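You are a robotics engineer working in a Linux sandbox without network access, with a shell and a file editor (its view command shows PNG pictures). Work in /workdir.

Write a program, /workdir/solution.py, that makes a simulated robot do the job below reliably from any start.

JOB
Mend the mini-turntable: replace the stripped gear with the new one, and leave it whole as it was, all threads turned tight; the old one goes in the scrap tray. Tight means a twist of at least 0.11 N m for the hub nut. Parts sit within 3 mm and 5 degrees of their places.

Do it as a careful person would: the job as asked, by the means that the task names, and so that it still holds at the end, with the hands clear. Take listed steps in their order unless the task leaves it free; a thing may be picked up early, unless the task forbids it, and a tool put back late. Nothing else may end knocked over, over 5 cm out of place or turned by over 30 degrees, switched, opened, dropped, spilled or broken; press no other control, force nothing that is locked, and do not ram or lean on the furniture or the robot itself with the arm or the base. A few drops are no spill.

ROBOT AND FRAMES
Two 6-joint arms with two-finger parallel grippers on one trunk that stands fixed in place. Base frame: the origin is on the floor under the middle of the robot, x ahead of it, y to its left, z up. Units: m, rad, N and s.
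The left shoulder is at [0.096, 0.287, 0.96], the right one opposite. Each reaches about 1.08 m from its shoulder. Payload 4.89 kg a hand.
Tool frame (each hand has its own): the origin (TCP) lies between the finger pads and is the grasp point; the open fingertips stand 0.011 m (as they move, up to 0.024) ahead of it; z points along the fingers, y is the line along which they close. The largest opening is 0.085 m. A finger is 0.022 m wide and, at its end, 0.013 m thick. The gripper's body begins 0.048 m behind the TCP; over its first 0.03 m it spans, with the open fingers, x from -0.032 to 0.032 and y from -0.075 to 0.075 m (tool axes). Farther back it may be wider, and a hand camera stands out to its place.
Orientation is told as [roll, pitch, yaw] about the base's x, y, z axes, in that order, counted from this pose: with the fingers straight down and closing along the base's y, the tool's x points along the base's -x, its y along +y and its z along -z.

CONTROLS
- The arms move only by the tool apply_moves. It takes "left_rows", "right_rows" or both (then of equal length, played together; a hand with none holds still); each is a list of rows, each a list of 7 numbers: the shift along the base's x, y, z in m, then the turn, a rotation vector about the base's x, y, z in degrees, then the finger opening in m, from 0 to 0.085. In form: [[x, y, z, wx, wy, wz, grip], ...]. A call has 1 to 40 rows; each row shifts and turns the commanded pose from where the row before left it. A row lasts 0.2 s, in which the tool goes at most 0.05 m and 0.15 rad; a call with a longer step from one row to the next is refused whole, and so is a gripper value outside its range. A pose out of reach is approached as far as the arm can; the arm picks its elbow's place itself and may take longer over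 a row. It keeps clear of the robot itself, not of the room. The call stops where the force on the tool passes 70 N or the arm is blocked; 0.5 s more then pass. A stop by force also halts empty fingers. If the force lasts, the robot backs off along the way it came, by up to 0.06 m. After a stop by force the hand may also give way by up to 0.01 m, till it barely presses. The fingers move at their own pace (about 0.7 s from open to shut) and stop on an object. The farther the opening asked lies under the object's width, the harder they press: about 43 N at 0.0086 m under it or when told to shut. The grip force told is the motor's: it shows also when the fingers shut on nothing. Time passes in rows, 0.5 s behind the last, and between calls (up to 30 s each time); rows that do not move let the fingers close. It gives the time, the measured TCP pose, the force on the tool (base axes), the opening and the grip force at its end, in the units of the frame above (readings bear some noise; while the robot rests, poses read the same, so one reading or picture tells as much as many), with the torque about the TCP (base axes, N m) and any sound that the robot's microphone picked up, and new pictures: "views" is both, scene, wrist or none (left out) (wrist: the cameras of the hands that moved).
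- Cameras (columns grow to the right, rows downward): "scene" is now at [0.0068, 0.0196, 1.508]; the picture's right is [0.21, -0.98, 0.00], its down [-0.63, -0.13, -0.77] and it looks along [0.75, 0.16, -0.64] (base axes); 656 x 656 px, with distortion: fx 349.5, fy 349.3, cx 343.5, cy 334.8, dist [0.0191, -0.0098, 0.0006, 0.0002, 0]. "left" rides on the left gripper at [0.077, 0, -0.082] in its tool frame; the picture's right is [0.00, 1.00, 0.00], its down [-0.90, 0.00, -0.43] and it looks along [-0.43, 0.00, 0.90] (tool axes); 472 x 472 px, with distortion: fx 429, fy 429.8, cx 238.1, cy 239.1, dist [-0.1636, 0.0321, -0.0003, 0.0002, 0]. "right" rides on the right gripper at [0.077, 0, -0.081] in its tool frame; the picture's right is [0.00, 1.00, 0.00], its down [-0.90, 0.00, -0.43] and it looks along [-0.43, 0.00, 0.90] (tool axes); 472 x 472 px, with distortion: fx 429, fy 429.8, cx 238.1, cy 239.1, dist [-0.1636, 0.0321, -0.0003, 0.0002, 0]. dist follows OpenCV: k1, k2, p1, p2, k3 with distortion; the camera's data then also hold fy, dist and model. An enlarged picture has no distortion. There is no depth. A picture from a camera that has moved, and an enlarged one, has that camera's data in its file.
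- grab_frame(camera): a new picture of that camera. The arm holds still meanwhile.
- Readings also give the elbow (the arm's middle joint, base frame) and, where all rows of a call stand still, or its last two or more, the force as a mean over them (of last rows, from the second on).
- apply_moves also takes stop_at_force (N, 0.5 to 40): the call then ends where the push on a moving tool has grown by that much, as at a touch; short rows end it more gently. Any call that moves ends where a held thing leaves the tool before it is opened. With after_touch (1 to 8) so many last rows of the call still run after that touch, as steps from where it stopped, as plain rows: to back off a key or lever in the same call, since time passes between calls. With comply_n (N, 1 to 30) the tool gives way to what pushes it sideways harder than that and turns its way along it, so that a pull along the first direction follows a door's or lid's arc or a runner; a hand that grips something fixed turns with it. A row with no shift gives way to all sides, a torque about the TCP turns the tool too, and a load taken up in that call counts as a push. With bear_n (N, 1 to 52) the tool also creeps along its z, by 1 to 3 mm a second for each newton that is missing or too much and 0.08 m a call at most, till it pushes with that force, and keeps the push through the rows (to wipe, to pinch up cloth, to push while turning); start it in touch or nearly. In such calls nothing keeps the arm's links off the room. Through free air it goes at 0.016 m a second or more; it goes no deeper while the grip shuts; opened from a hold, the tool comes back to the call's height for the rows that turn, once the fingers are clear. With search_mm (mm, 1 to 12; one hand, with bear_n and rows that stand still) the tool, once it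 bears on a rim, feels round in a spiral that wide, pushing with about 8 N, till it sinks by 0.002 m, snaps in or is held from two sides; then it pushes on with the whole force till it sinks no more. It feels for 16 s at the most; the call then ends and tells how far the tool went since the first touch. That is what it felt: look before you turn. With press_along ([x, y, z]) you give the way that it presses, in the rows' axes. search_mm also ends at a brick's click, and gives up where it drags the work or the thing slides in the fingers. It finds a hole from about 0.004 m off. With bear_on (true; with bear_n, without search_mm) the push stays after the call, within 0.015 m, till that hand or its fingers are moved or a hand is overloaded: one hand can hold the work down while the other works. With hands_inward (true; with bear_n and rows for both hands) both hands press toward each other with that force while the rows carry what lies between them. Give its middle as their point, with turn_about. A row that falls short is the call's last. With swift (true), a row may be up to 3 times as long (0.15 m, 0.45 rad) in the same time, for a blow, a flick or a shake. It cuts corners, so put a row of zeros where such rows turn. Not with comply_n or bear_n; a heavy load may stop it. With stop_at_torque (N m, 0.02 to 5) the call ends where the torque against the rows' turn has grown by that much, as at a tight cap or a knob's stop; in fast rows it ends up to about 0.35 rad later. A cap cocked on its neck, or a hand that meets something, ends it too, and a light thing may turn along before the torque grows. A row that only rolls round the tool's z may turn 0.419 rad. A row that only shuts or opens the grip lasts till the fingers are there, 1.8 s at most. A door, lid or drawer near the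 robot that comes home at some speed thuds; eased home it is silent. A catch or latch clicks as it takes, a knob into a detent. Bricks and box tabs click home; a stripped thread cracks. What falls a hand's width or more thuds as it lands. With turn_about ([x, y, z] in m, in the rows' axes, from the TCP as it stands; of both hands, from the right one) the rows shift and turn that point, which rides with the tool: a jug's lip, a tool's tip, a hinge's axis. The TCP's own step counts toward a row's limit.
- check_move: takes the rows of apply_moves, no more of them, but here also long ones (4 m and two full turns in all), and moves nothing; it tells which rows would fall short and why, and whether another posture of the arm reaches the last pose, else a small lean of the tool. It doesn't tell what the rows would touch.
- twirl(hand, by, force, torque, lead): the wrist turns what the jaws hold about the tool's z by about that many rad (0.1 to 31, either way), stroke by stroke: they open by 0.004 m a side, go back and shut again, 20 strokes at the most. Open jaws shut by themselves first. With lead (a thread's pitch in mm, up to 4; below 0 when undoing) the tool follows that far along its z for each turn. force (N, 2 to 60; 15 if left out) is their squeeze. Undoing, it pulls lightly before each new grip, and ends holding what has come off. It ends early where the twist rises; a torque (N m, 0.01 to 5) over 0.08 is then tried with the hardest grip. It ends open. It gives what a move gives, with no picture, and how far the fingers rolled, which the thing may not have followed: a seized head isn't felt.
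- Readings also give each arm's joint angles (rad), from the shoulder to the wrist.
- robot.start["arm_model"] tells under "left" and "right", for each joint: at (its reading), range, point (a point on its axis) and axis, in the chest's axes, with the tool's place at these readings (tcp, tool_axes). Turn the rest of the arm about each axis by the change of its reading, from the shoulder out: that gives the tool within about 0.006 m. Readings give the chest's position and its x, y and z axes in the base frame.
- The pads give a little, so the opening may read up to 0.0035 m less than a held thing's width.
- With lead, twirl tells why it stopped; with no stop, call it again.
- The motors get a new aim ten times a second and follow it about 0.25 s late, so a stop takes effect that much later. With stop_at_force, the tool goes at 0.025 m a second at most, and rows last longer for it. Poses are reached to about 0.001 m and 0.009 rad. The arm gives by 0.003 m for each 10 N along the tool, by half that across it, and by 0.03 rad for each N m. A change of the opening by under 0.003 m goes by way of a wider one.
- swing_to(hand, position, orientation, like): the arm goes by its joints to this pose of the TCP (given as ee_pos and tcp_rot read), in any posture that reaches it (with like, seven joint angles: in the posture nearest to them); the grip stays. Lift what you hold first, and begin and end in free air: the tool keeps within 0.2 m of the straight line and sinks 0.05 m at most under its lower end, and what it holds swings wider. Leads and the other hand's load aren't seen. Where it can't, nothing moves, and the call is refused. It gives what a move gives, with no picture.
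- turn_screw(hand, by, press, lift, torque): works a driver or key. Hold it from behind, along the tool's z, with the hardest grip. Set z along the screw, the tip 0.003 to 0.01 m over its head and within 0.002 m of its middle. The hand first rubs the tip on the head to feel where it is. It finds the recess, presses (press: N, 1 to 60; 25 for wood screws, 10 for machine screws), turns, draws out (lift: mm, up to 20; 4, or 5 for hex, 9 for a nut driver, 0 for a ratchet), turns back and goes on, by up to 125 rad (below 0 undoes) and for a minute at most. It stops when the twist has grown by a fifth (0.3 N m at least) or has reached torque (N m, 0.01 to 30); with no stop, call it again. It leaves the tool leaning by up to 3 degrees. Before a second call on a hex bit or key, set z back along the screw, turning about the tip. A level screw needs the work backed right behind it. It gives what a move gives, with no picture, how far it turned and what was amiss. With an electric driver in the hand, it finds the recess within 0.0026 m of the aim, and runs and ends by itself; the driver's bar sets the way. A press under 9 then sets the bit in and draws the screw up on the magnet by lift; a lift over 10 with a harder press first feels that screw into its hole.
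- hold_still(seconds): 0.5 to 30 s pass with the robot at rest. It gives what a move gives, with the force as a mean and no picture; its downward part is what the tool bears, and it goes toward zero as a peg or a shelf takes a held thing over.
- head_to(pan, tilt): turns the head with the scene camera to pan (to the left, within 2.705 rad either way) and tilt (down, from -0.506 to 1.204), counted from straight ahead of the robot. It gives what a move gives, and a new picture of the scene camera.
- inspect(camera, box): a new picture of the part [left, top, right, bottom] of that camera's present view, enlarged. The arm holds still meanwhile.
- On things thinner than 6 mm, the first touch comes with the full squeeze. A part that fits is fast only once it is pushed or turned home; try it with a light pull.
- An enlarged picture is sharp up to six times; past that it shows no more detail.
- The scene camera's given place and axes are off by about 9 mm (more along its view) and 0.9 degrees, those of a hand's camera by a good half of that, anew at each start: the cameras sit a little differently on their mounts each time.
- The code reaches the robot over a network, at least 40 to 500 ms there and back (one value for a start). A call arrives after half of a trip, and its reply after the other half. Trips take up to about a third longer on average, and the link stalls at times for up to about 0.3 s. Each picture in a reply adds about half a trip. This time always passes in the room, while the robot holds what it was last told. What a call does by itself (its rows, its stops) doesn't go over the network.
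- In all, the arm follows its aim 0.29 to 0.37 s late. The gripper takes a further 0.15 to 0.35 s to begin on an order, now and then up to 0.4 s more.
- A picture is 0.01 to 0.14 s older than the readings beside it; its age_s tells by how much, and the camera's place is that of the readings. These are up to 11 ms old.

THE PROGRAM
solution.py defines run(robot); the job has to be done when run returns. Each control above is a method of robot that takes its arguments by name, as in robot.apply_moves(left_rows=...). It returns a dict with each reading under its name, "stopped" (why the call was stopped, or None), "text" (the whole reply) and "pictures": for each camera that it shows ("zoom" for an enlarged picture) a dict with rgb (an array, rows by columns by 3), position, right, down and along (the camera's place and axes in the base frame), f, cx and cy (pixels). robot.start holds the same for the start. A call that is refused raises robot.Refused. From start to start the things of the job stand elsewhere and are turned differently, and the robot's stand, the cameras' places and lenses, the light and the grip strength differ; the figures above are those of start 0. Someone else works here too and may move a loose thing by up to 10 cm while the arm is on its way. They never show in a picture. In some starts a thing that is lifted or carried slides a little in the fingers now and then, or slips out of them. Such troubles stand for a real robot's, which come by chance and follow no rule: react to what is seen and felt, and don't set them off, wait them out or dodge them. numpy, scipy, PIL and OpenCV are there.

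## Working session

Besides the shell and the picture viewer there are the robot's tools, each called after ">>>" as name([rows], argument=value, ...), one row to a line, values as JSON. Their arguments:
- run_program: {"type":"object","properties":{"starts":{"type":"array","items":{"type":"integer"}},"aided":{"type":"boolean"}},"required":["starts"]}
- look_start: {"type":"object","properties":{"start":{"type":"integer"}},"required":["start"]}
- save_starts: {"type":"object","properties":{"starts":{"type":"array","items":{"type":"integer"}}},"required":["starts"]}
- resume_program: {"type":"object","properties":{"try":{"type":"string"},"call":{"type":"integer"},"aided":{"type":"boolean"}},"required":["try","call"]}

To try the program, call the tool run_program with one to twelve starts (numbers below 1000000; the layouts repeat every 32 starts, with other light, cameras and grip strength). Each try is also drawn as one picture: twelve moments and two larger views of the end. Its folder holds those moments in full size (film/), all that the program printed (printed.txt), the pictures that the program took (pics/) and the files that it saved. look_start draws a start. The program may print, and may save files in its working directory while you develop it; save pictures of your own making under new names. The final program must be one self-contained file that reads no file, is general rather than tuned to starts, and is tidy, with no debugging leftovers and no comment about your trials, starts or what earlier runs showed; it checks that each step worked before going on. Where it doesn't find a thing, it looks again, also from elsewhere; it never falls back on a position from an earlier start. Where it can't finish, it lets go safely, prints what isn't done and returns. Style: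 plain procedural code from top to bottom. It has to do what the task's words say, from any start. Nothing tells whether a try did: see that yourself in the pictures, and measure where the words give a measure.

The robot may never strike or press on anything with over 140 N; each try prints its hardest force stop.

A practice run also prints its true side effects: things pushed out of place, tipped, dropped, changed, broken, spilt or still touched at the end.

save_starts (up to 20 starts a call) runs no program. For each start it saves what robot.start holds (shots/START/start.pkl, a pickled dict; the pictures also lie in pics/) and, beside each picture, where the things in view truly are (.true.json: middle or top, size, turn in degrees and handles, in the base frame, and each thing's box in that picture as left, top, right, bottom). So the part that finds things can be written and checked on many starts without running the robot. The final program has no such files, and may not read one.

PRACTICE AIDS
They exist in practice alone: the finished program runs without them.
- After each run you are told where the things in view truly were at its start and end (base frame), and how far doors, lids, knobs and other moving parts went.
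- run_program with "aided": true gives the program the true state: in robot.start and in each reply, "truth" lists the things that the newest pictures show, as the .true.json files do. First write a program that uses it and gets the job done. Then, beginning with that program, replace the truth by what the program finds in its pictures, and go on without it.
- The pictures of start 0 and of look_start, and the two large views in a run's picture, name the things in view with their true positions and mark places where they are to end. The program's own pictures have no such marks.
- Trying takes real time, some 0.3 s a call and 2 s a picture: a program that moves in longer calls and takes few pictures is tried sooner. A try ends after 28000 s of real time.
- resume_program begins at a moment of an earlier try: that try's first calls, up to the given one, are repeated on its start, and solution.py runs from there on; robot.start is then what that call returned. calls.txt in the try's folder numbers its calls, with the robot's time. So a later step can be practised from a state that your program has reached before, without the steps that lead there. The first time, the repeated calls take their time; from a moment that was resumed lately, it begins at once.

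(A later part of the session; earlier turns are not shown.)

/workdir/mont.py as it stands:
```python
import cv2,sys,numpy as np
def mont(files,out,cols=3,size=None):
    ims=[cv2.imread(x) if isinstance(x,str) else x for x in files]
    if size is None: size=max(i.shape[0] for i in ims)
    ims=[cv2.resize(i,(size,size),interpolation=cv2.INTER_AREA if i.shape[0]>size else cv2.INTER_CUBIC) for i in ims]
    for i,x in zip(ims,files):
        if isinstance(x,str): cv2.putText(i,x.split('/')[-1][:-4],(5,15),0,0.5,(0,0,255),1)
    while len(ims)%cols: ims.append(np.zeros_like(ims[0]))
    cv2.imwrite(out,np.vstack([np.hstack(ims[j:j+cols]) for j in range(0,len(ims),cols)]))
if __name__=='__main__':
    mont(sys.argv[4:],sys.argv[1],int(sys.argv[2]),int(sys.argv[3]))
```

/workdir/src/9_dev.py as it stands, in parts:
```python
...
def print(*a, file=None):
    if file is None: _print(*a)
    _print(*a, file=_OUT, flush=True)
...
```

```bash
cd /workdir; python3 - <<'E'
import glob
from mont import mont
p=sorted(glob.glob('runs/034_start20010/pics/*.png'))
print(len(p),[x.split('/')[-1][:3] for x in p])
mont(p[20:40],'m_a.png',5,360)
E
cat runs/034_start20010/pics/$(ls runs/034_start20010/pics | grep json | tail -1); cat t_common.py
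```

```text
91 ['000', '000', '000', '001', '008', '010', '012', '015', '017', '020', '022', '025', '028', '032', '054', '056', '067', '071', '083', '085', '098', '100', '111', '114', '118', '120', '122', '125', '138', '145', '149', '153', '156', '158', '162', '166', '169', '173', '176', '178', '183', '188', '192', '194', '197', '200', '202', '204', '207', '209', '211', '213', '216', '218', '221', '224', '226', '228', '231', '233', '236', '240', '244', '247', '249', '254', '256', '259', '265', '267', '271', '277', '279', '281', '283', '285', '287', '289', '291', '295', '297', '299', '301', '303', '305', '308', '310', '312', '314', '316', '318']
{"position": [0.5354, 0.528, 1.0594], "right": [0.5322, 0.8466, -0.0058], "down": [0.7969, -0.4985, 0.3414], "along": [0.2861, -0.1863, -0.9399], "f": 429.0, "cx": 238.1, "cy": 239.1, "fy": 429.8, "dist": [-0.1636, 0.0321, -0.0003, 0.0002, 0], "model": "radial", "age_s": 0.032}import json,time,glob,pickle,sys,os,re
for _f in ('1_see','2_arm','3_job'): exec(open('/workdir/src/%s.py'%_f).read())
from mont import mont
def cam(run,n):
    """view, truth, job of a saved dev picture"""
    pic,truth,job=pickle.load(open(f'/workdir/runs/{run}/cam_{n:03d}.pkl','rb')); tool,mount,op=np.load(f'/workdir/runs/{run}/cam_{n:03d}.npy')
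    pic['rgb']=cv2.imread(f'/workdir/runs/{run}/cam_{n:03d}.png')[:,:,::-1].copy()
    v=covered(make_view(pic,tool@mount),[transform(tool,c) for c in finger_solids(op[0,0])]); v['tool']=tool
    return v,{t['name']:t for t in truth or []},job
def cams_after(run,c,k=3):
    return [n for n in sorted(int(re.search(r'cam_(\d+)',f).group(1)) for f in glob.glob(f'/workdir/runs/{run}/cam_*.png')) if n>c][:k]
def show(v,items,z=2,text=''):
    im=np.uint8(v['smooth'][:,:,::-1]*(0.65+0.35*v['clear'][...,None])); im[...,2]+=np.uint8(30*(1-v['clear']))
    im=cv2.resize(im,None,fx=z,fy=z,interpolation=cv2.INTER_CUBIC)
    for sh,pose in items:
        for c in sh['solids']:
            cv2.polylines(im,[cv2.convexHull(np.int32((project(v,transform(pose,c))+.5)*z))],True,(255,0,255),1)
    cv2.putText(im,text,(5,25),0,0.8,(0,0,255),2)
    return im
def fmt(p): return '(%.1f %.1f %.1f) yaw %.1f tilt %.1f'%(*(p[:3,3]*1000),np.degrees(yaw_of(p)),np.degrees(np.arccos(np.clip(p[2,2],-1,1))))
```

View /workdir/m_a.png

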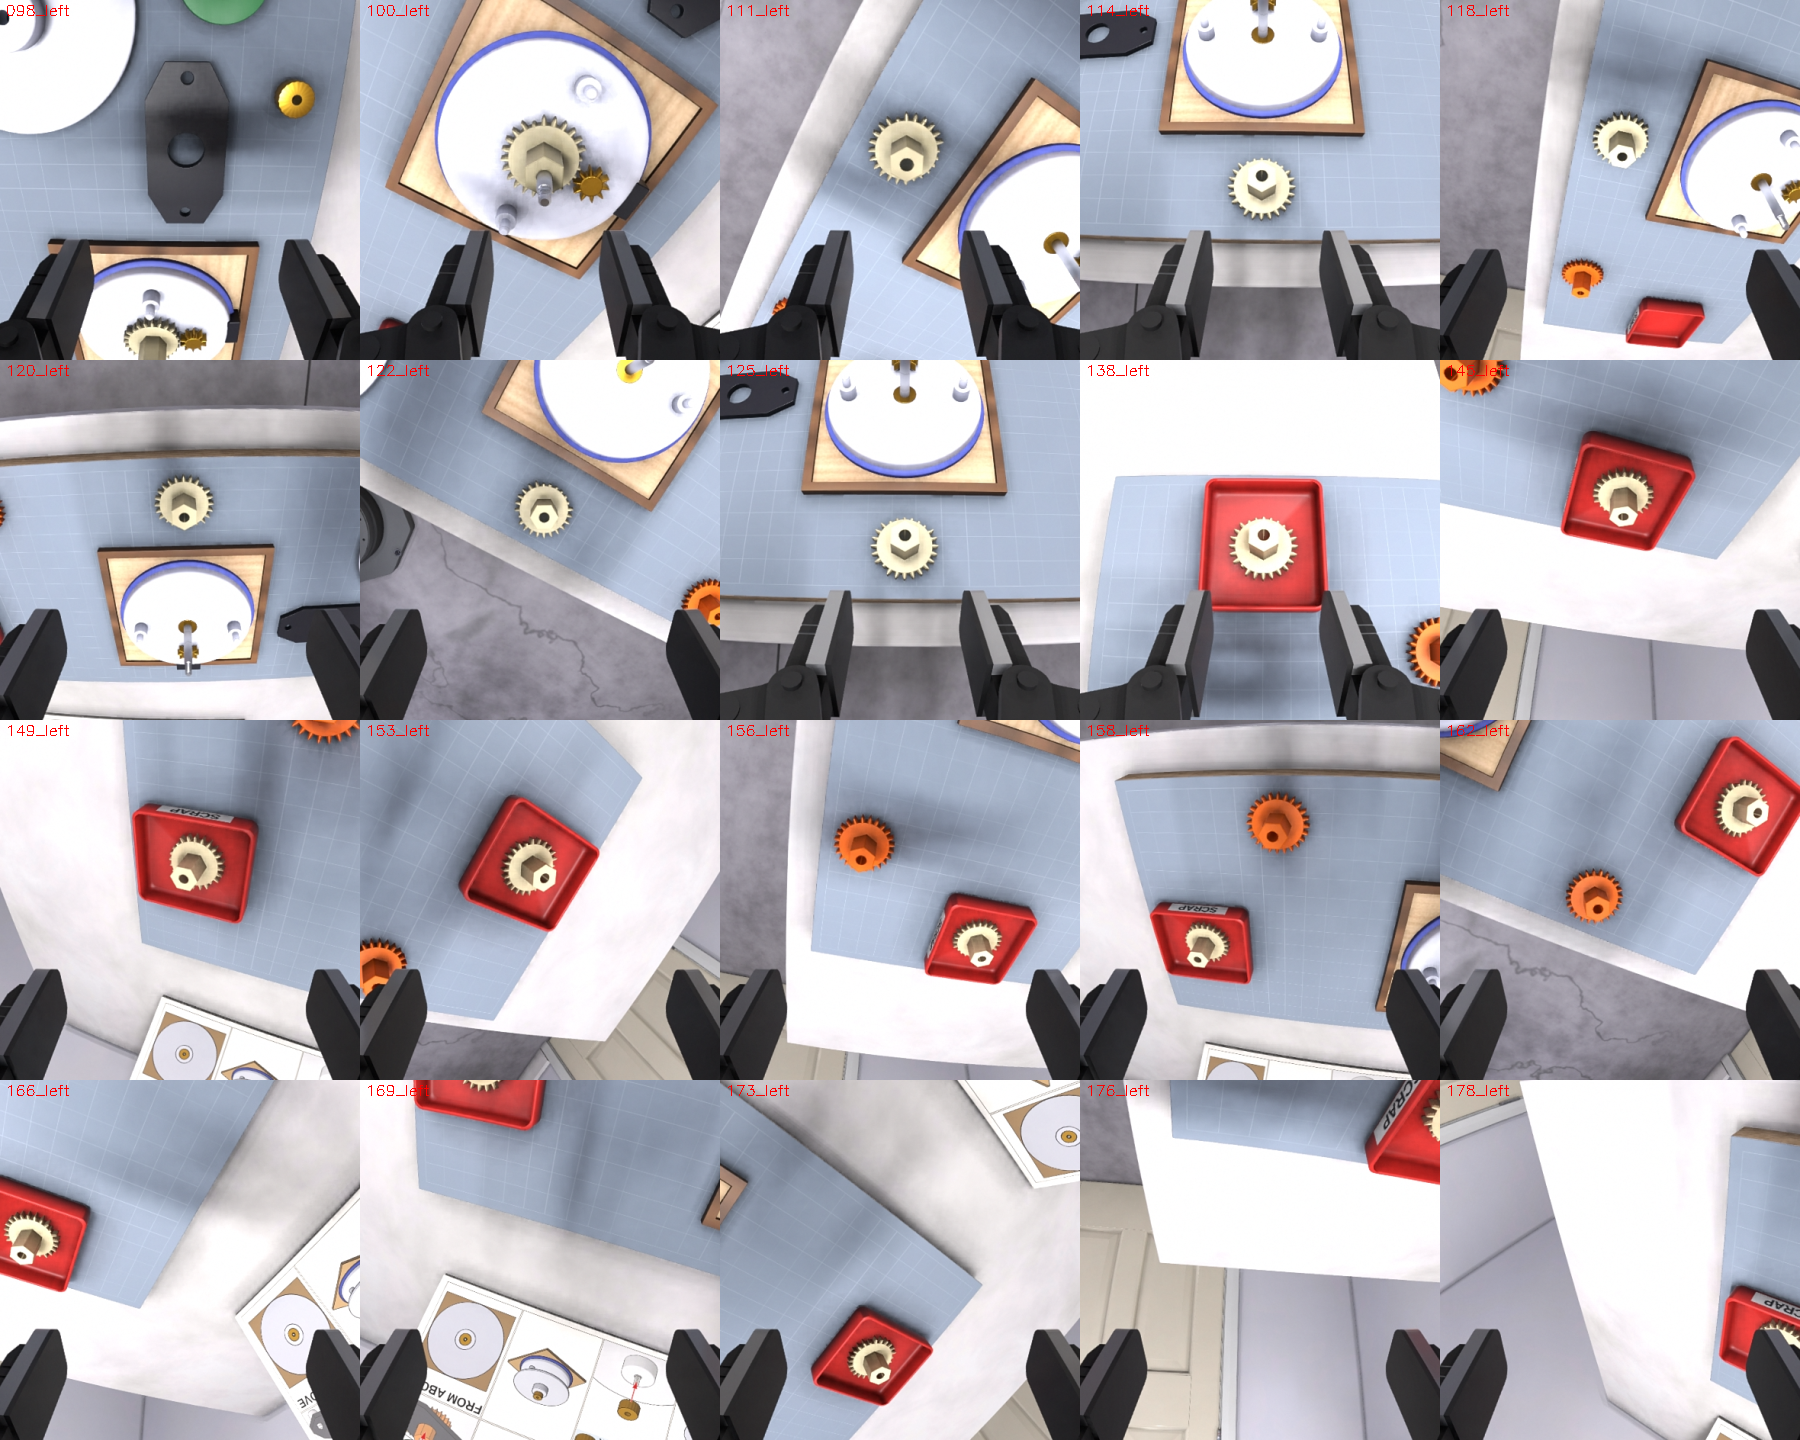

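```bash
cd /workdir && ls && wc -l src/*.py && cat src/1_see.py
```

```text
__pycache__
_tail.py
build.sh
check_run.py
geo.py
lastcams.py
lg.sh
lib.py
lint.py
m1.py
m2.py
m3.py
m4.py
m5.py
m_1027.png
m_1043.png
m_1055.png
m_5016.png
m_a.png
m_end.png
m_inner.png
m_nut.png
m_tray.png
mkresume.py
mont.py
par0.json
pics
r_probe.py
r_tail.py
runs
shots
solution.py
solution_v028.py
solution_v034.py
src
src_bak1
src_bak2
src_bak3
src_bak4
src_bak5
start0
stat_ins.py
stat_q.py
t2.py
t_cal.py
t_col.py
t_common.py
t_fall.py
t_fall2.py
t_hand.py
t_held.py
t_neck.py
t_nut2.py
t_nut3.py
t_nut4.py
t_nut5.py
t_nut6.py
t_nut7.py
t_nutflip.py
t_off.py
t_plan.py
t_scene.py
t_tg.py
t_v.py
t_wrist.py
v
x_centre.py
x_drop.py
x_ins.py
x_play.py
x_topple.py
x_yaw.py
  510 src/1_see.py
  208 src/2_arm.py
  899 src/3_job.py
   61 src/9_dev.py
 1678 total
"""Replace the stripped gear of the mini-turntable.

The turntable is a stack on one spindle: gear, bridge, slip ring, platter and
hub nut. The program takes the stack apart onto the repair board, lays the old
gear in the scrap tray and builds the stack up again with the new gear.

Things are found by laying the edges of their known shapes over the pictures.
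A pose is a 4 x 4 matrix in the base frame; a thing's origin is the middle of
its foot.
"""
import cv2
import numpy as np
from scipy.spatial.transform import Rotation

# ---------------------------------------------------------------------------
# Poses
# ---------------------------------------------------------------------------


def steps_to_poses(steps):
    """Poses from rows of a shift and a rotation vector."""
    steps = np.array(steps, float, ndmin=2)
    poses = np.tile(np.eye(4), (len(steps), 1, 1))
    poses[:, :3, :3] = Rotation.from_rotvec(steps[:, 3:]).as_matrix()
    poses[:, :3, 3] = steps[:, :3]
    return poses


def offset(x=0.0, y=0.0, z=0.0, roll=0.0, pitch=0.0, yaw=0.0):
    """One pose from a shift and a rotation vector."""
    return steps_to_poses([x, y, z, roll, pitch, yaw])[0]


def step_between(start, end):
    """Shift and rotation vector from one pose to another, in base axes."""
    turn = Rotation.from_matrix(end[:3, :3] @ start[:3, :3].T)
    return np.r_[end[:3, 3] - start[:3, 3], turn.as_rotvec()]


def transform(poses, points):
    return points @ np.swapaxes(poses[..., :3, :3], -1, -2) + poses[..., None, :3, 3]


def yaw_of(pose):
    return np.arctan2(pose[1, 0] - pose[0, 1], pose[0, 0] + pose[1, 1])


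def tilt_of(pose):
    return np.arccos(np.clip(pose[..., 2, 2], -1, 1))


def wrapped(angle, period=2 * np.pi):
    return (angle + period / 2) % period - period / 2


def apart(one, other):
    """Level distance between two poses."""
    return np.linalg.norm(one[:2, 3] - other[:2, 3])


# ---------------------------------------------------------------------------
# Shapes, given in mm
# ---------------------------------------------------------------------------

FAR, ANY, NEAR = -1, 0, 1  # the side of a thing on which an edge shows from above
TOPPLED = 0.9  # the tilt past which a thing no longer counts as standing


def circle(radius, x=0, y=0, corners=None):
    corners = corners or max(16, int(8 * np.sqrt(radius)))
    angles = (np.arange(corners) + 0.5) * 2 * np.pi / corners
    reach = radius / np.cos(np.pi / corners)
    return np.c_[x + reach * np.cos(angles), y + reach * np.sin(angles)]


def rectangle(half_x, half_y, x=0, y=0):
    return np.array([[1, 1], [-1, 1], [-1, -1], [1, -1]]) * [half_x, half_y] + [x, y]


def edge(outline, height, side=ANY, spacing=6, closed=True):
    """Rows of a point, the tangent there and the side, along an outline."""
    rows = []
    for start, end in list(zip(outline, np.roll(outline, -1, axis=0)))[:None if closed else -1]:
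        length = np.linalg.norm(end - start)
        count = max(1, int(length / spacing))
        for share in (np.arange(count) + 0.5) / count:
            point = start + share * (end - start)
            rows.append([*point / 1000, height / 1000, *(end - start) / length, 0, side])
    return np.array(rows)


def solid(outline, foot, top):
    """The corners of a convex prism: those of its foot, then those of its top."""
    return np.array([[*point, height] for height in (foot, top) for point in outline]) / 1000


def patch(outline, height):
    """Points at which a thing's colour is read."""
    return np.array([[*point, height] for point in outline]) / 1000


def gear_shape(colour):
    hexagon = circle(10, corners=6)
    tooth = np.array([22 - 1.3j, 25.5, 22 + 1.3j])
    teeth = [tooth * np.exp(1j * np.radians(angle)) for angle in range(0, 360, 15)]
    return dict(
        edges=np.vstack([edge(circle(4.2), 32), edge(hexagon, 32, spacing=2),
                         edge(hexagon, 8, NEAR, spacing=3), edge(circle(21), 8)]
                        + [edge(np.c_[t.real, t.imag], 7.3, closed=False) for t in teeth]),
        solids=[solid(circle(25.5), 0, 7), solid(hexagon, 8, 32)],
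        patch=patch(circle(16, corners=8), 8), colour=colour, period=np.pi / 3)


BRIDGE_OUTLINE = np.array([[58, 13.5], [34, 27], [-34, 27], [-58, 13.5],
                           [-58, -13.5], [-34, -27], [34, -27], [58, -13.5]])

# colour: ranges of hue (degrees), saturation and value.
# period: the turn after which the shape looks the same, 0 if it is round.
SHAPES = {
    "old gear": gear_shape([(25, 75), (0.1, 0.6), (0.15, 1)]),
    "new gear": gear_shape([(9, 36), (0.6, 1), (0.15, 1)]),
    "bridge": dict(
        edges=np.vstack([edge(BRIDGE_OUTLINE, 6, FAR, 4), edge(BRIDGE_OUTLINE, 0, NEAR, 4),
                         edge(circle(12.6), 6, NEAR)]),
        solids=[solid(BRIDGE_OUTLINE, 0, 6)],
        patch=patch(np.vstack([rectangle(22, 18), rectangle(38, 12)]), 6),
        colour=[(-180, 180), (0, 0.5), (0, 0.45)], period=np.pi),
    "ring": dict(
        edges=np.vstack([edge(circle(27), 8, FAR), edge(circle(27), 0, NEAR), edge(circle(12.4), 8)]),
        solids=[solid(circle(27), 0, 8)],
        patch=patch(circle(20, corners=8), 8), colour=[(95, 170), (0.3, 1), (0.05, 1)], period=0),
    "platter": dict(
        edges=np.vstack([edge(circle(74.7), 5.2, FAR), edge(circle(75), 5, NEAR),
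                         edge(circle(20), 5.8, NEAR), edge(circle(4.2), 21.6)]),
        solids=[solid(circle(75), 0, 5), solid(circle(20), 5, 21.5)],
        patch=patch(circle(55, corners=8), 5), colour=[(-180, 180), (0, 0.25), (0.3, 1)], period=0),
    "nut": dict(
        edges=np.vstack([edge(circle(11.8, corners=40), 13.5, FAR), edge(circle(11.8, corners=12), 2, NEAR),
                         edge(circle(3.3, corners=20), 14)]),
        solids=[solid(circle(12), 3.5, 14), solid(circle(6), 0, 3.5)],
        patch=patch(circle(7.5, corners=8), 14), colour=[(25, 65), (0.25, 1), (0.05, 1)], period=0),
    "tray": dict(
        edges=np.vstack([edge(rectangle(49, 44.5), 21.5, FAR), edge(rectangle(49, 44.5), 1, NEAR)]),
        solids=[solid(rectangle(50, 45), 0, 4)] + [solid(wall, 4, 22) for side in (-1, 1) for wall in (
            rectangle(2, 45, x=48 * side), rectangle(50, 2, y=43 * side))],
        patch=patch(circle(35, corners=8), 10), colour=[(-15, 10), (0.5, 1), (0.12, 1)], period=np.pi),
    "base": dict(
        edges=np.vstack([edge(circle(71.9), 5.8, NEAR), edge(circle(67), 18.8, FAR)]),
        solids=[solid(circle(67), 6, 19), solid(circle(4), 25, 84), solid(circle(5, x=48), 19, 47),
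                solid(circle(5, x=-48), 19, 47), solid(circle(12, y=36), 19, 33)],
        patch=patch(circle(58, corners=8), 19), colour=[(-180, 180), (0, 0.25), (0.3, 1)], period=0),
    "frame": dict(
        edges=np.vstack([edge(rectangle(84.3, 84.3), 7.8, FAR), edge(rectangle(83.9, 83.9), 5.8, NEAR)]),
        solids=[solid(rectangle(84, 84), 0, 8)],
        patch=patch(np.vstack([rectangle(80, 80), rectangle(80, 60)]), 8),
        colour=[(5, 60), (0.15, 0.9), (0.05, 1)], period=np.pi / 2),
}

NUT_NECK = edge(circle(6, corners=24), 12)  # it shows only where the nut lies upside down

# The frame's x runs along the board, its y toward the board's back edge.
BOARD_OUTLINE = rectangle(340, 150, y=-20)

# The foot of each part of the stack over the board, in m, from the top down.
SEATS = {"nut": 0.072, "platter": 0.0498, "ring": 0.042, "bridge": 0.036, "old gear": 0.025, "new gear": 0.025}


def seated_edges(name):
    return SHAPES[name]["edges"] + [0, 0, SEATS[name], 0, 0, 0, 0]


# The whole turntable from afar, its round top from near, and the board under it.
SHAPES["turntable"] = dict(
    SHAPES["platter"], edges=np.vstack([edge(circle(75), 53), edge(rectangle(84, 84), 4, spacing=12)]),
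    solids=[solid(circle(75), 50, 55)], patch=patch(circle(55, corners=8), 55), period=np.pi / 2)
SHAPES["top"] = dict(
    SHAPES["nut"], edges=np.vstack([seated_edges("platter")[:-51], seated_edges("nut")]),
    solids=[solid(circle(12), 72, 86)], patch=patch(circle(7.5, corners=8), 86))
SHAPES["board"] = dict(
    SHAPES["turntable"], edges=np.vstack([SHAPES["turntable"]["edges"], edge(BOARD_OUTLINE, 0, spacing=15)]),
    period=2 * np.pi)


def finger_solids(opening):
    """The fingers and their links in the hand's frame: x is the heading, z points up the arm."""
    half = 500 * opening
    tips = [solid(rectangle(11, 6.5, y=side * (half + 6.5)), half * half / 160 - 24, 25) for side in (-1, 1)]
    return tips + [solid(rectangle(15, 18, y=side * (half + 19)), 16, 48) for side in (-1, 1)]


# The gripper's body, its camera, and the wrist, which hangs low where the hand leans far.
HAND_BODY = [solid(rectangle(34, 75), 48, 80), solid(circle(45, corners=8), 80, 150),
             solid(rectangle(22, 25, x=-77), 65, 110), solid(rectangle(20, 190, x=120), 210, 280)]


# ---------------------------------------------------------------------------
# Pictures
# ---------------------------------------------------------------------------


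def camera_pose(picture):
    pose = offset(*picture["position"])
    axes = np.column_stack([picture[key] for key in ("right", "down", "along")])
    pose[:3, :3] = Rotation.from_matrix(axes).as_matrix()
    return pose


def make_view(picture, frame):
    """A picture made ready for matching; frame is the pose of its camera."""
    smooth = cv2.GaussianBlur(np.float32(picture["rgb"]), (0, 0), 0.7)
    hsv = cv2.cvtColor(smooth / 255, cv2.COLOR_RGB2HSV)
    hsv[..., 0] = wrapped(hsv[..., 0], 360)
    return dict(
        frame=frame, smooth=smooth, hsv=hsv,
        focal=np.array([picture["f"], picture.get("fy", picture["f"])]),
        centre=np.array([picture["cx"], picture["cy"]]), dist=picture.get("dist", np.zeros(5)),
        clear=np.pad(np.ones(np.array(smooth.shape[:2]) - 6, np.float32), 3))


def project(view, points):
    """Pixels of points in the base frame."""
    local = (points - view["frame"][:3, 3]) @ view["frame"][:3, :3]
    depth = np.maximum(local[..., 2], 0.005)
    x, y = local[..., 0] / depth, local[..., 1] / depth
    k1, k2, p1, p2, k3 = view["dist"]
    square = np.minimum(x * x + y * y, 2.5)
    gain = 1 + square * (k1 + square * (k2 + square * k3))
    return view["centre"] + view["focal"] * np.stack([
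        x * gain + 2 * p1 * x * y + p2 * (square + 2 * x * x),
        y * gain + 2 * p2 * x * y + p1 * (square + 2 * y * y)], axis=-1)


def sample(image, pixels):
    """The image's values at a table of pixels; zero outside it."""
    if pixels.size == 0:
        return np.zeros(pixels.shape[:2] + image.shape[2:])
    return cv2.remap(image, np.float32(np.clip(pixels, -9, 9999)), None, cv2.INTER_LINEAR)


def covered(view, solids):
    """The view with the parts of it that these solids hide struck out."""
    clear = view["clear"].copy()
    for corners in solids:
        hull = cv2.convexHull(np.int32(np.round(np.clip(project(view, corners), -9999, 9999))))
        cv2.fillConvexPoly(clear, hull, 0)
        cv2.polylines(clear, [hull], True, 0, 3)
    return dict(view, clear=clear)


def trace(view, edges, poses):
    """Pixels and directions of the edges at each pose, and whether they show."""
    points = transform(poses, edges[:, :3])
    turns = np.swapaxes(poses[:, :3, :3], 1, 2)
    pixels = project(view, points)
    along = project(view, points + 0.0005 * edges[:, 3:6] @ turns) - pixels
    along /= np.linalg.norm(along, axis=-1, keepdims=True) + 1e-9
    to_camera = view["frame"][:3, 3] - points
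    outward = np.cross(edges[:, 3:6], [0, 0, 1]) @ turns
    facing = (outward * to_camera).sum(axis=-1) * (poses[:, None, :3, 2] * to_camera).sum(axis=-1)
    return pixels, along, (facing * edges[:, 6] >= 0) & (sample(view["clear"], pixels) > 0.9)


def open_edges(view, shape, pose):
    """The edges of a shape that its own higher solids do not hide."""
    edges = shape["edges"]
    pixels = project(view, transform(pose, edges[:, :3]))[None]
    keep = np.ones(len(edges), bool)
    for corners in shape["solids"]:
        hidden = sample(covered(view, [transform(pose, corners)])["clear"], pixels)[0] < 0.9
        lower = edges[:, 2] < corners[:, 2].max() - 0.002
        own_foot = (edges[:, 6] == NEAR) & (edges[:, 2] >= corners[:, 2].min() - 0.0001)
        keep &= ~(hidden & lower & ~own_foot)
    return edges[keep]


def edge_field(view, blur):
    """How strongly, and in which direction, an edge runs near each pixel."""
    image = np.log(view["smooth"] + 25)
    across, down = cv2.Sobel(image, -1, 1, 0) / 8, cv2.Sobel(image, -1, 0, 1) / 8
    tensor = np.dstack([(down * down - across * across).sum(axis=2), (-2 * across * down).sum(axis=2),
                        (down * down + across * across).sum(axis=2)])
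    tensor = cv2.GaussianBlur(tensor, (0, 0), blur)
    return tensor[..., :2] / (tensor[..., 2:] + 0.002 / blur)


def likeness(view, field, edges, poses):
    """From 0 to 1: how well the edges lie on those of the picture at each pose."""
    pixels, along, shows = trace(view, edges, poses)
    found = sample(field, pixels)
    agree = (found[..., 0] * (along[..., 0] ** 2 - along[..., 1] ** 2)
             + found[..., 1] * 2 * along[..., 0] * along[..., 1])
    return (agree * shows).sum(axis=1) / np.maximum(shows.sum(axis=1), 0.3 * len(edges))


def colour_mask(view, shape):
    """1 where the view has the shape's colour, else 0."""
    low, high = np.array(shape["colour"], float).T
    return np.float32(cv2.inRange(view["hsv"], low, high) > 0) * view["clear"]


def colour_at(view, shape, pose):
    """Narrow ranges round the colour that a thing has in this light."""
    pixels = project(view, transform(pose[None], shape["patch"]))
    hue, saturation, _ = np.median(sample(view["hsv"], pixels)[0], axis=0)
    return [(hue - 4 - 6 * saturation, hue + 4 + 6 * saturation), (0.68 * saturation, 1.35 * saturation), (0.05, 1)]


def colour_share(view, shape, poses):
    """The share of the shape's patch that has the shape's colour at each pose."""
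    mask, shares = colour_mask(view, shape), []
    for first in range(0, len(poses), 20000):
        pixels = project(view, transform(poses[first:first + 20000], shape["patch"]))
        shares.append(sample(mask, pixels).sum(axis=1) / np.maximum(sample(view["clear"], pixels).sum(axis=1), 3))
    return np.concatenate(shares)


def ranked(view, edges, poses, blur):
    """The poses in the order of their likeness, the best first."""
    field = edge_field(view, blur)
    scores = [likeness(view, field, edges, poses[first:first + 2000]) for first in range(0, len(poses), 2000)]
    return poses[np.argsort(-np.concatenate(scores))]


def grid(pose, **axes):
    """Poses round a pose; each named axis is given as (span to either side, step)."""
    ranges = []
    for name in ("x", "y", "z", "roll", "pitch", "yaw"):
        span, step = axes.get(name, (0, 1))
        ranges.append(step * np.arange(-round(span / step), round(span / step) + 1))
    return pose @ steps_to_poses(np.stack(np.meshgrid(*ranges), axis=-1).reshape(-1, 6))


def nearest_edges(view, edges, pose, width):
    """For the edges that show: their points, the picture's edge beside each, and its normal."""
    pixels, along, shows = (values[0] for values in trace(view, edges, pose[None]))
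    normals = along[:, ::-1] * [1, -1]
    shifts = np.arange(-width - 1, width + 1.01, 0.5)
    lines = pixels[:, None] + shifts[:, None] * normals[:, None]
    profile = np.mean([sample(view["smooth"], lines + k * along[:, None]) for k in (-1, 0, 1)], axis=0)
    slope = np.linalg.norm(profile[:, 2:] - profile[:, :-2], axis=2)
    before, middle, after, shifts = slope[:, :-2], slope[:, 1:-1], slope[:, 2:], shifts[2:-2]
    weight = middle * (middle >= before) * (middle >= after) * np.exp(-(shifts / width) ** 2)
    weight *= sample(view["clear"], lines[:, 2:-2]) > 0.9
    best = np.arange(len(edges)), weight.argmax(axis=1)
    bend = np.minimum(before[best] - 2 * middle[best] + after[best], -1e-6)
    shift = shifts[best[1]] + 0.25 * (before[best] - after[best]) / bend
    good = shows & (weight[best] > 3)
    return edges[good, :3], (pixels + shift[:, None] * normals)[good], normals[good]


def fit(views, shape, pose, slack, widths, mount_slack=(0,) * 6, seeds=None):
    """Fit a shape's pose, and with mount_slack the camera's mount, to the views.

    A slack is the likely error along x, y, z and round them; 0 keeps that value.
    Edges are sought within each width in turn (pixels), at first round the seeds,
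    which are poses as each view alone shows them.
    Gives the pose, the mount's correction and the median miss in pixels.
    """
    slack = np.r_[slack, mount_slack].astype(float)
    free = np.flatnonzero(slack)
    change = np.zeros(12)
    seeds = seeds or [pose] * len(views)
    edges = [open_edges(view, shape, seed) for view, seed in zip(views, seeds)]

    def applied(values):
        move, mount = steps_to_poses(values.reshape(2, 6))
        return pose @ move, [dict(view, frame=view["frame"] @ mount) for view in views]

    def misses(values):
        moved, turned = applied(values)
        return np.concatenate([((project(view, transform(moved, points)) - pixels) * normals).sum(axis=1)
                               for view, (points, pixels, normals) in zip(turned, matches)])

    for width in widths:
        matches = [nearest_edges(*triple, width) for triple in zip(applied(change)[1], edges, seeds)]
        if sum(len(points) for points, _, _ in matches) < 8:
            return pose, np.eye(4), np.inf
        for _ in range(5):
            miss = misses(change)
            slopes = np.column_stack([(misses(change + 1e-6 * np.eye(12)[k]) - miss) / 1e-6 for k in free])
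            weighted = slopes.T / (1 + (miss / max(0.4, 1.5 * np.median(abs(miss)))) ** 2)
            change[free] -= np.linalg.solve(weighted @ slopes + np.diag(slack[free] ** -2),
                                            weighted @ miss + change[free] / slack[free] ** 2)
        seeds = [applied(change)[0]] * len(views)
    return seeds[0], offset(*change[6:]), np.median(abs(misses(change)))


def pixel_size(view, pose):
    return np.linalg.norm(pose[:3, 3] - view["frame"][:3, 3]) / view["focal"][0]


def radius_of(shape):
    return np.linalg.norm(shape["edges"][:, :2], axis=1).max()


def quality(view, shape, pose):
    """The likeness at this pose, or 0 where the colour is not the shape's."""
    edges = open_edges(view, shape, pose)
    if len(edges) < 12 or colour_share(view, shape, pose[None])[0] < 0.5:
        return 0.0
    return likeness(view, edge_field(view, 0.8), edges, pose[None])[0]


def match_near(view, shape, guess, span=0.004, turn=0.15, rise=0.0):
    """The pose near a guess at which the shape fits best, and its quality.

    It may shift by span and turn by turn in its own plane, and leave that plane by rise.
    """
    edges = open_edges(view, shape, guess)
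    if len(edges) < 12:
        return guess, 0.0
    pixel = pixel_size(view, guess)
    swell = rise * radius_of(shape) / (pixel * pixel * view["focal"][0])
    step = (2 + swell / 2) * pixel
    turn = min(turn, shape["period"] / 2)
    poses = grid(guess, x=(span, step), y=(span, step), yaw=(turn, np.radians(2.5)))
    pose = fit([view], shape, ranked(view, edges, poses, 1.2 + swell / 2)[0],
               [0.005, 0.005, rise, 0, 0, turn], (round(3 + 1.5 * swell), round(2 + swell / 2), 2))[0]
    return pose, quality(view, shape, pose)


def match_wide(view, shape, centre, span, rise=0.0, allowed=None):
    """The best level pose of the shape in a wide square, and its quality."""
    pixel = pixel_size(view, centre)
    step = max(radius_of(shape) / 16, 0.002, 2.5 * pixel)
    places = grid(centre, x=(span, step), y=(span, step))
    places = places[colour_share(view, shape, places) > 0.2]
    if allowed and len(places):
        places = places[allowed(places)]
    turns = grid(np.eye(4), yaw=(shape["period"] / 2, np.radians(10)))
    poses = (places[:, None] @ turns).reshape(-1, 4, 4)
    if len(poses):
        poses = poses[colour_share(view, shape, poses) >= 0.5]
    if len(poses):
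        poses = ranked(view, shape["edges"][::2], poses, 0.6 * step / pixel)
    best = centre, 0.0
    for _ in range(4):
        if len(poses):
            best = max(best, match_near(view, shape, poses[0], step, np.pi / 6, rise), key=lambda pair: pair[1])
            poses = poses[np.linalg.norm(poses[:, :2, 3] - poses[0, :2, 3], axis=1) > 0.02]
    return best


def silhouette(view, shape):
    """The colour mask with the gaps that highlights leave closed."""
    return cv2.morphologyEx(colour_mask(view, shape), cv2.MORPH_CLOSE,
                            cv2.getStructuringElement(cv2.MORPH_ELLIPSE, (13, 13)))


def outline_fit(views, masks, shape, poses):
    """Up to 1: how well the shape's outline at each pose parts its colour from the rest of the views."""
    rims = [np.split(corners, 2) for corners in shape["solids"]]
    rims = [(rim[::max(1, len(rim) // 12)], np.vstack(pair).mean(axis=0)) for pair in rims for rim in pair]
    corners = np.vstack([rim for rim, _ in rims])
    core = np.vstack([0.85 * rim + 0.15 * middle for rim, middle in rims])
    directions = circle(1)
    inside, outside, seen = 0, 0, 0
    for view, mask in zip(views, masks):
        pixels = project(view, transform(poses, corners))
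        outline = pixels[np.arange(len(poses))[:, None], (pixels @ directions.T).argmax(axis=1)] + directions
        sides = np.roll(outline, -1, axis=1) - outline
        lengths = np.linalg.norm(sides, axis=2)
        beyond = sum(sample(mask, outline + share * sides) for share in (0.17, 0.5, 0.83)) / 3
        outside += (beyond * lengths).sum(axis=1) / lengths.sum(axis=1)
        pixels = project(view, transform(poses, core))
        inside += sample(mask, pixels).mean(axis=1)
        seen += sample(view["clear"], pixels).mean(axis=1)
    return (inside - outside) / np.maximum(seen, 0.6 * len(views))


def match_fallen(views, shape, places, tilts):
    """The pose that best fits all views, with the shape's middle near one of the places, and its quality.

    Poses within the range of tilts are shaken by ever smaller steps, and the better ones are kept.
    A part that stands is judged mostly by its edges, a toppled one by its outline.
    """
    random, toppled = np.random.default_rng(0), tilts[0] > 0
    radius, pixel = radius_of(shape), pixel_size(views[0], places[len(places) // 2])
    middle = offset(z=np.vstack(shape["solids"])[:, 2].mean())
    masks = [silhouette(view, shape) for view in views]
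    probes = transform(places, patch(circle(600 * radius, corners=4), 0))
    shares = np.sort([np.concatenate([sample(mask, project(view, batch)).mean(axis=1)
                                      for batch in np.array_split(probes, 50)])
                      for view, mask in zip(views, masks)], axis=0)[-2:].min(axis=0)
    if shares.max() < 0.45:
        return places[0], 0.0
    seeds = places[random.choice(np.flatnonzero(shares >= 0.45), 4000)]
    turns = random.uniform([0, tilts[0], 0], [2 * np.pi, tilts[1] * toppled, 2 * np.pi], (4000, 3))
    seeds[:, :3, :3] = Rotation.from_euler("ZYZ", turns).as_matrix()
    spread = np.array([radius / 12] * 3 + [0.3] * 3)
    edges = shape["edges"][::max(1, len(shape["edges"]) // 60)]
    for count, blur in zip((600, 300, 150, 80, 40, 20, 10, 6), np.geomspace(max(3, radius / 10 / pixel), 1.5, 8)):
        steps = random.normal(size=(len(seeds), max(5, 5000 // len(seeds)), 6)) * spread
        steps[:, 0] = 0
        tried = np.repeat(seeds, steps.shape[1], axis=0) @ steps_to_poses(steps.reshape(-1, 6))
        poses = tried @ np.linalg.inv(middle)
        scores = outline_fit(views, [cv2.GaussianBlur(mask, (0, 0), blur) for mask in masks], shape, poses)
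        by_edges = np.mean([likeness(view, edge_field(view, blur), edges, poses) for view in views], axis=0)
        scores += (0.3 if toppled else 2) * by_edges
        scores = (scores * (tilts[0] <= tilt_of(poses)) * (tilt_of(poses) <= tilts[1])).reshape(len(seeds), -1)
        seeds = tried.reshape(len(seeds), -1, 4, 4)[np.arange(len(seeds)), scores.argmax(axis=1)]
        seeds = seeds[np.argsort(-scores.max(axis=1))[:count]]
        spread = 0.6 * blur * pixel * np.array([1, 1, 1.5, 2 / radius, 2 / radius, 1.5 / radius])
    poses = seeds @ np.linalg.inv(middle)
    if toppled:
        return poses[0], outline_fit(views, masks, shape, poses[:1])[0]
    slack = [0.005, 0.005, 0.005, 0.2, 0.2, 0.2 * bool(shape["period"])]
    poses = [fit(views, shape, pose, slack, (4, 3, 2))[0] for pose in poses]
    scores = [np.median([quality(view, shape, pose) for view in views]) for pose in poses]
    return poses[np.argmax(scores)], max(scores)
```

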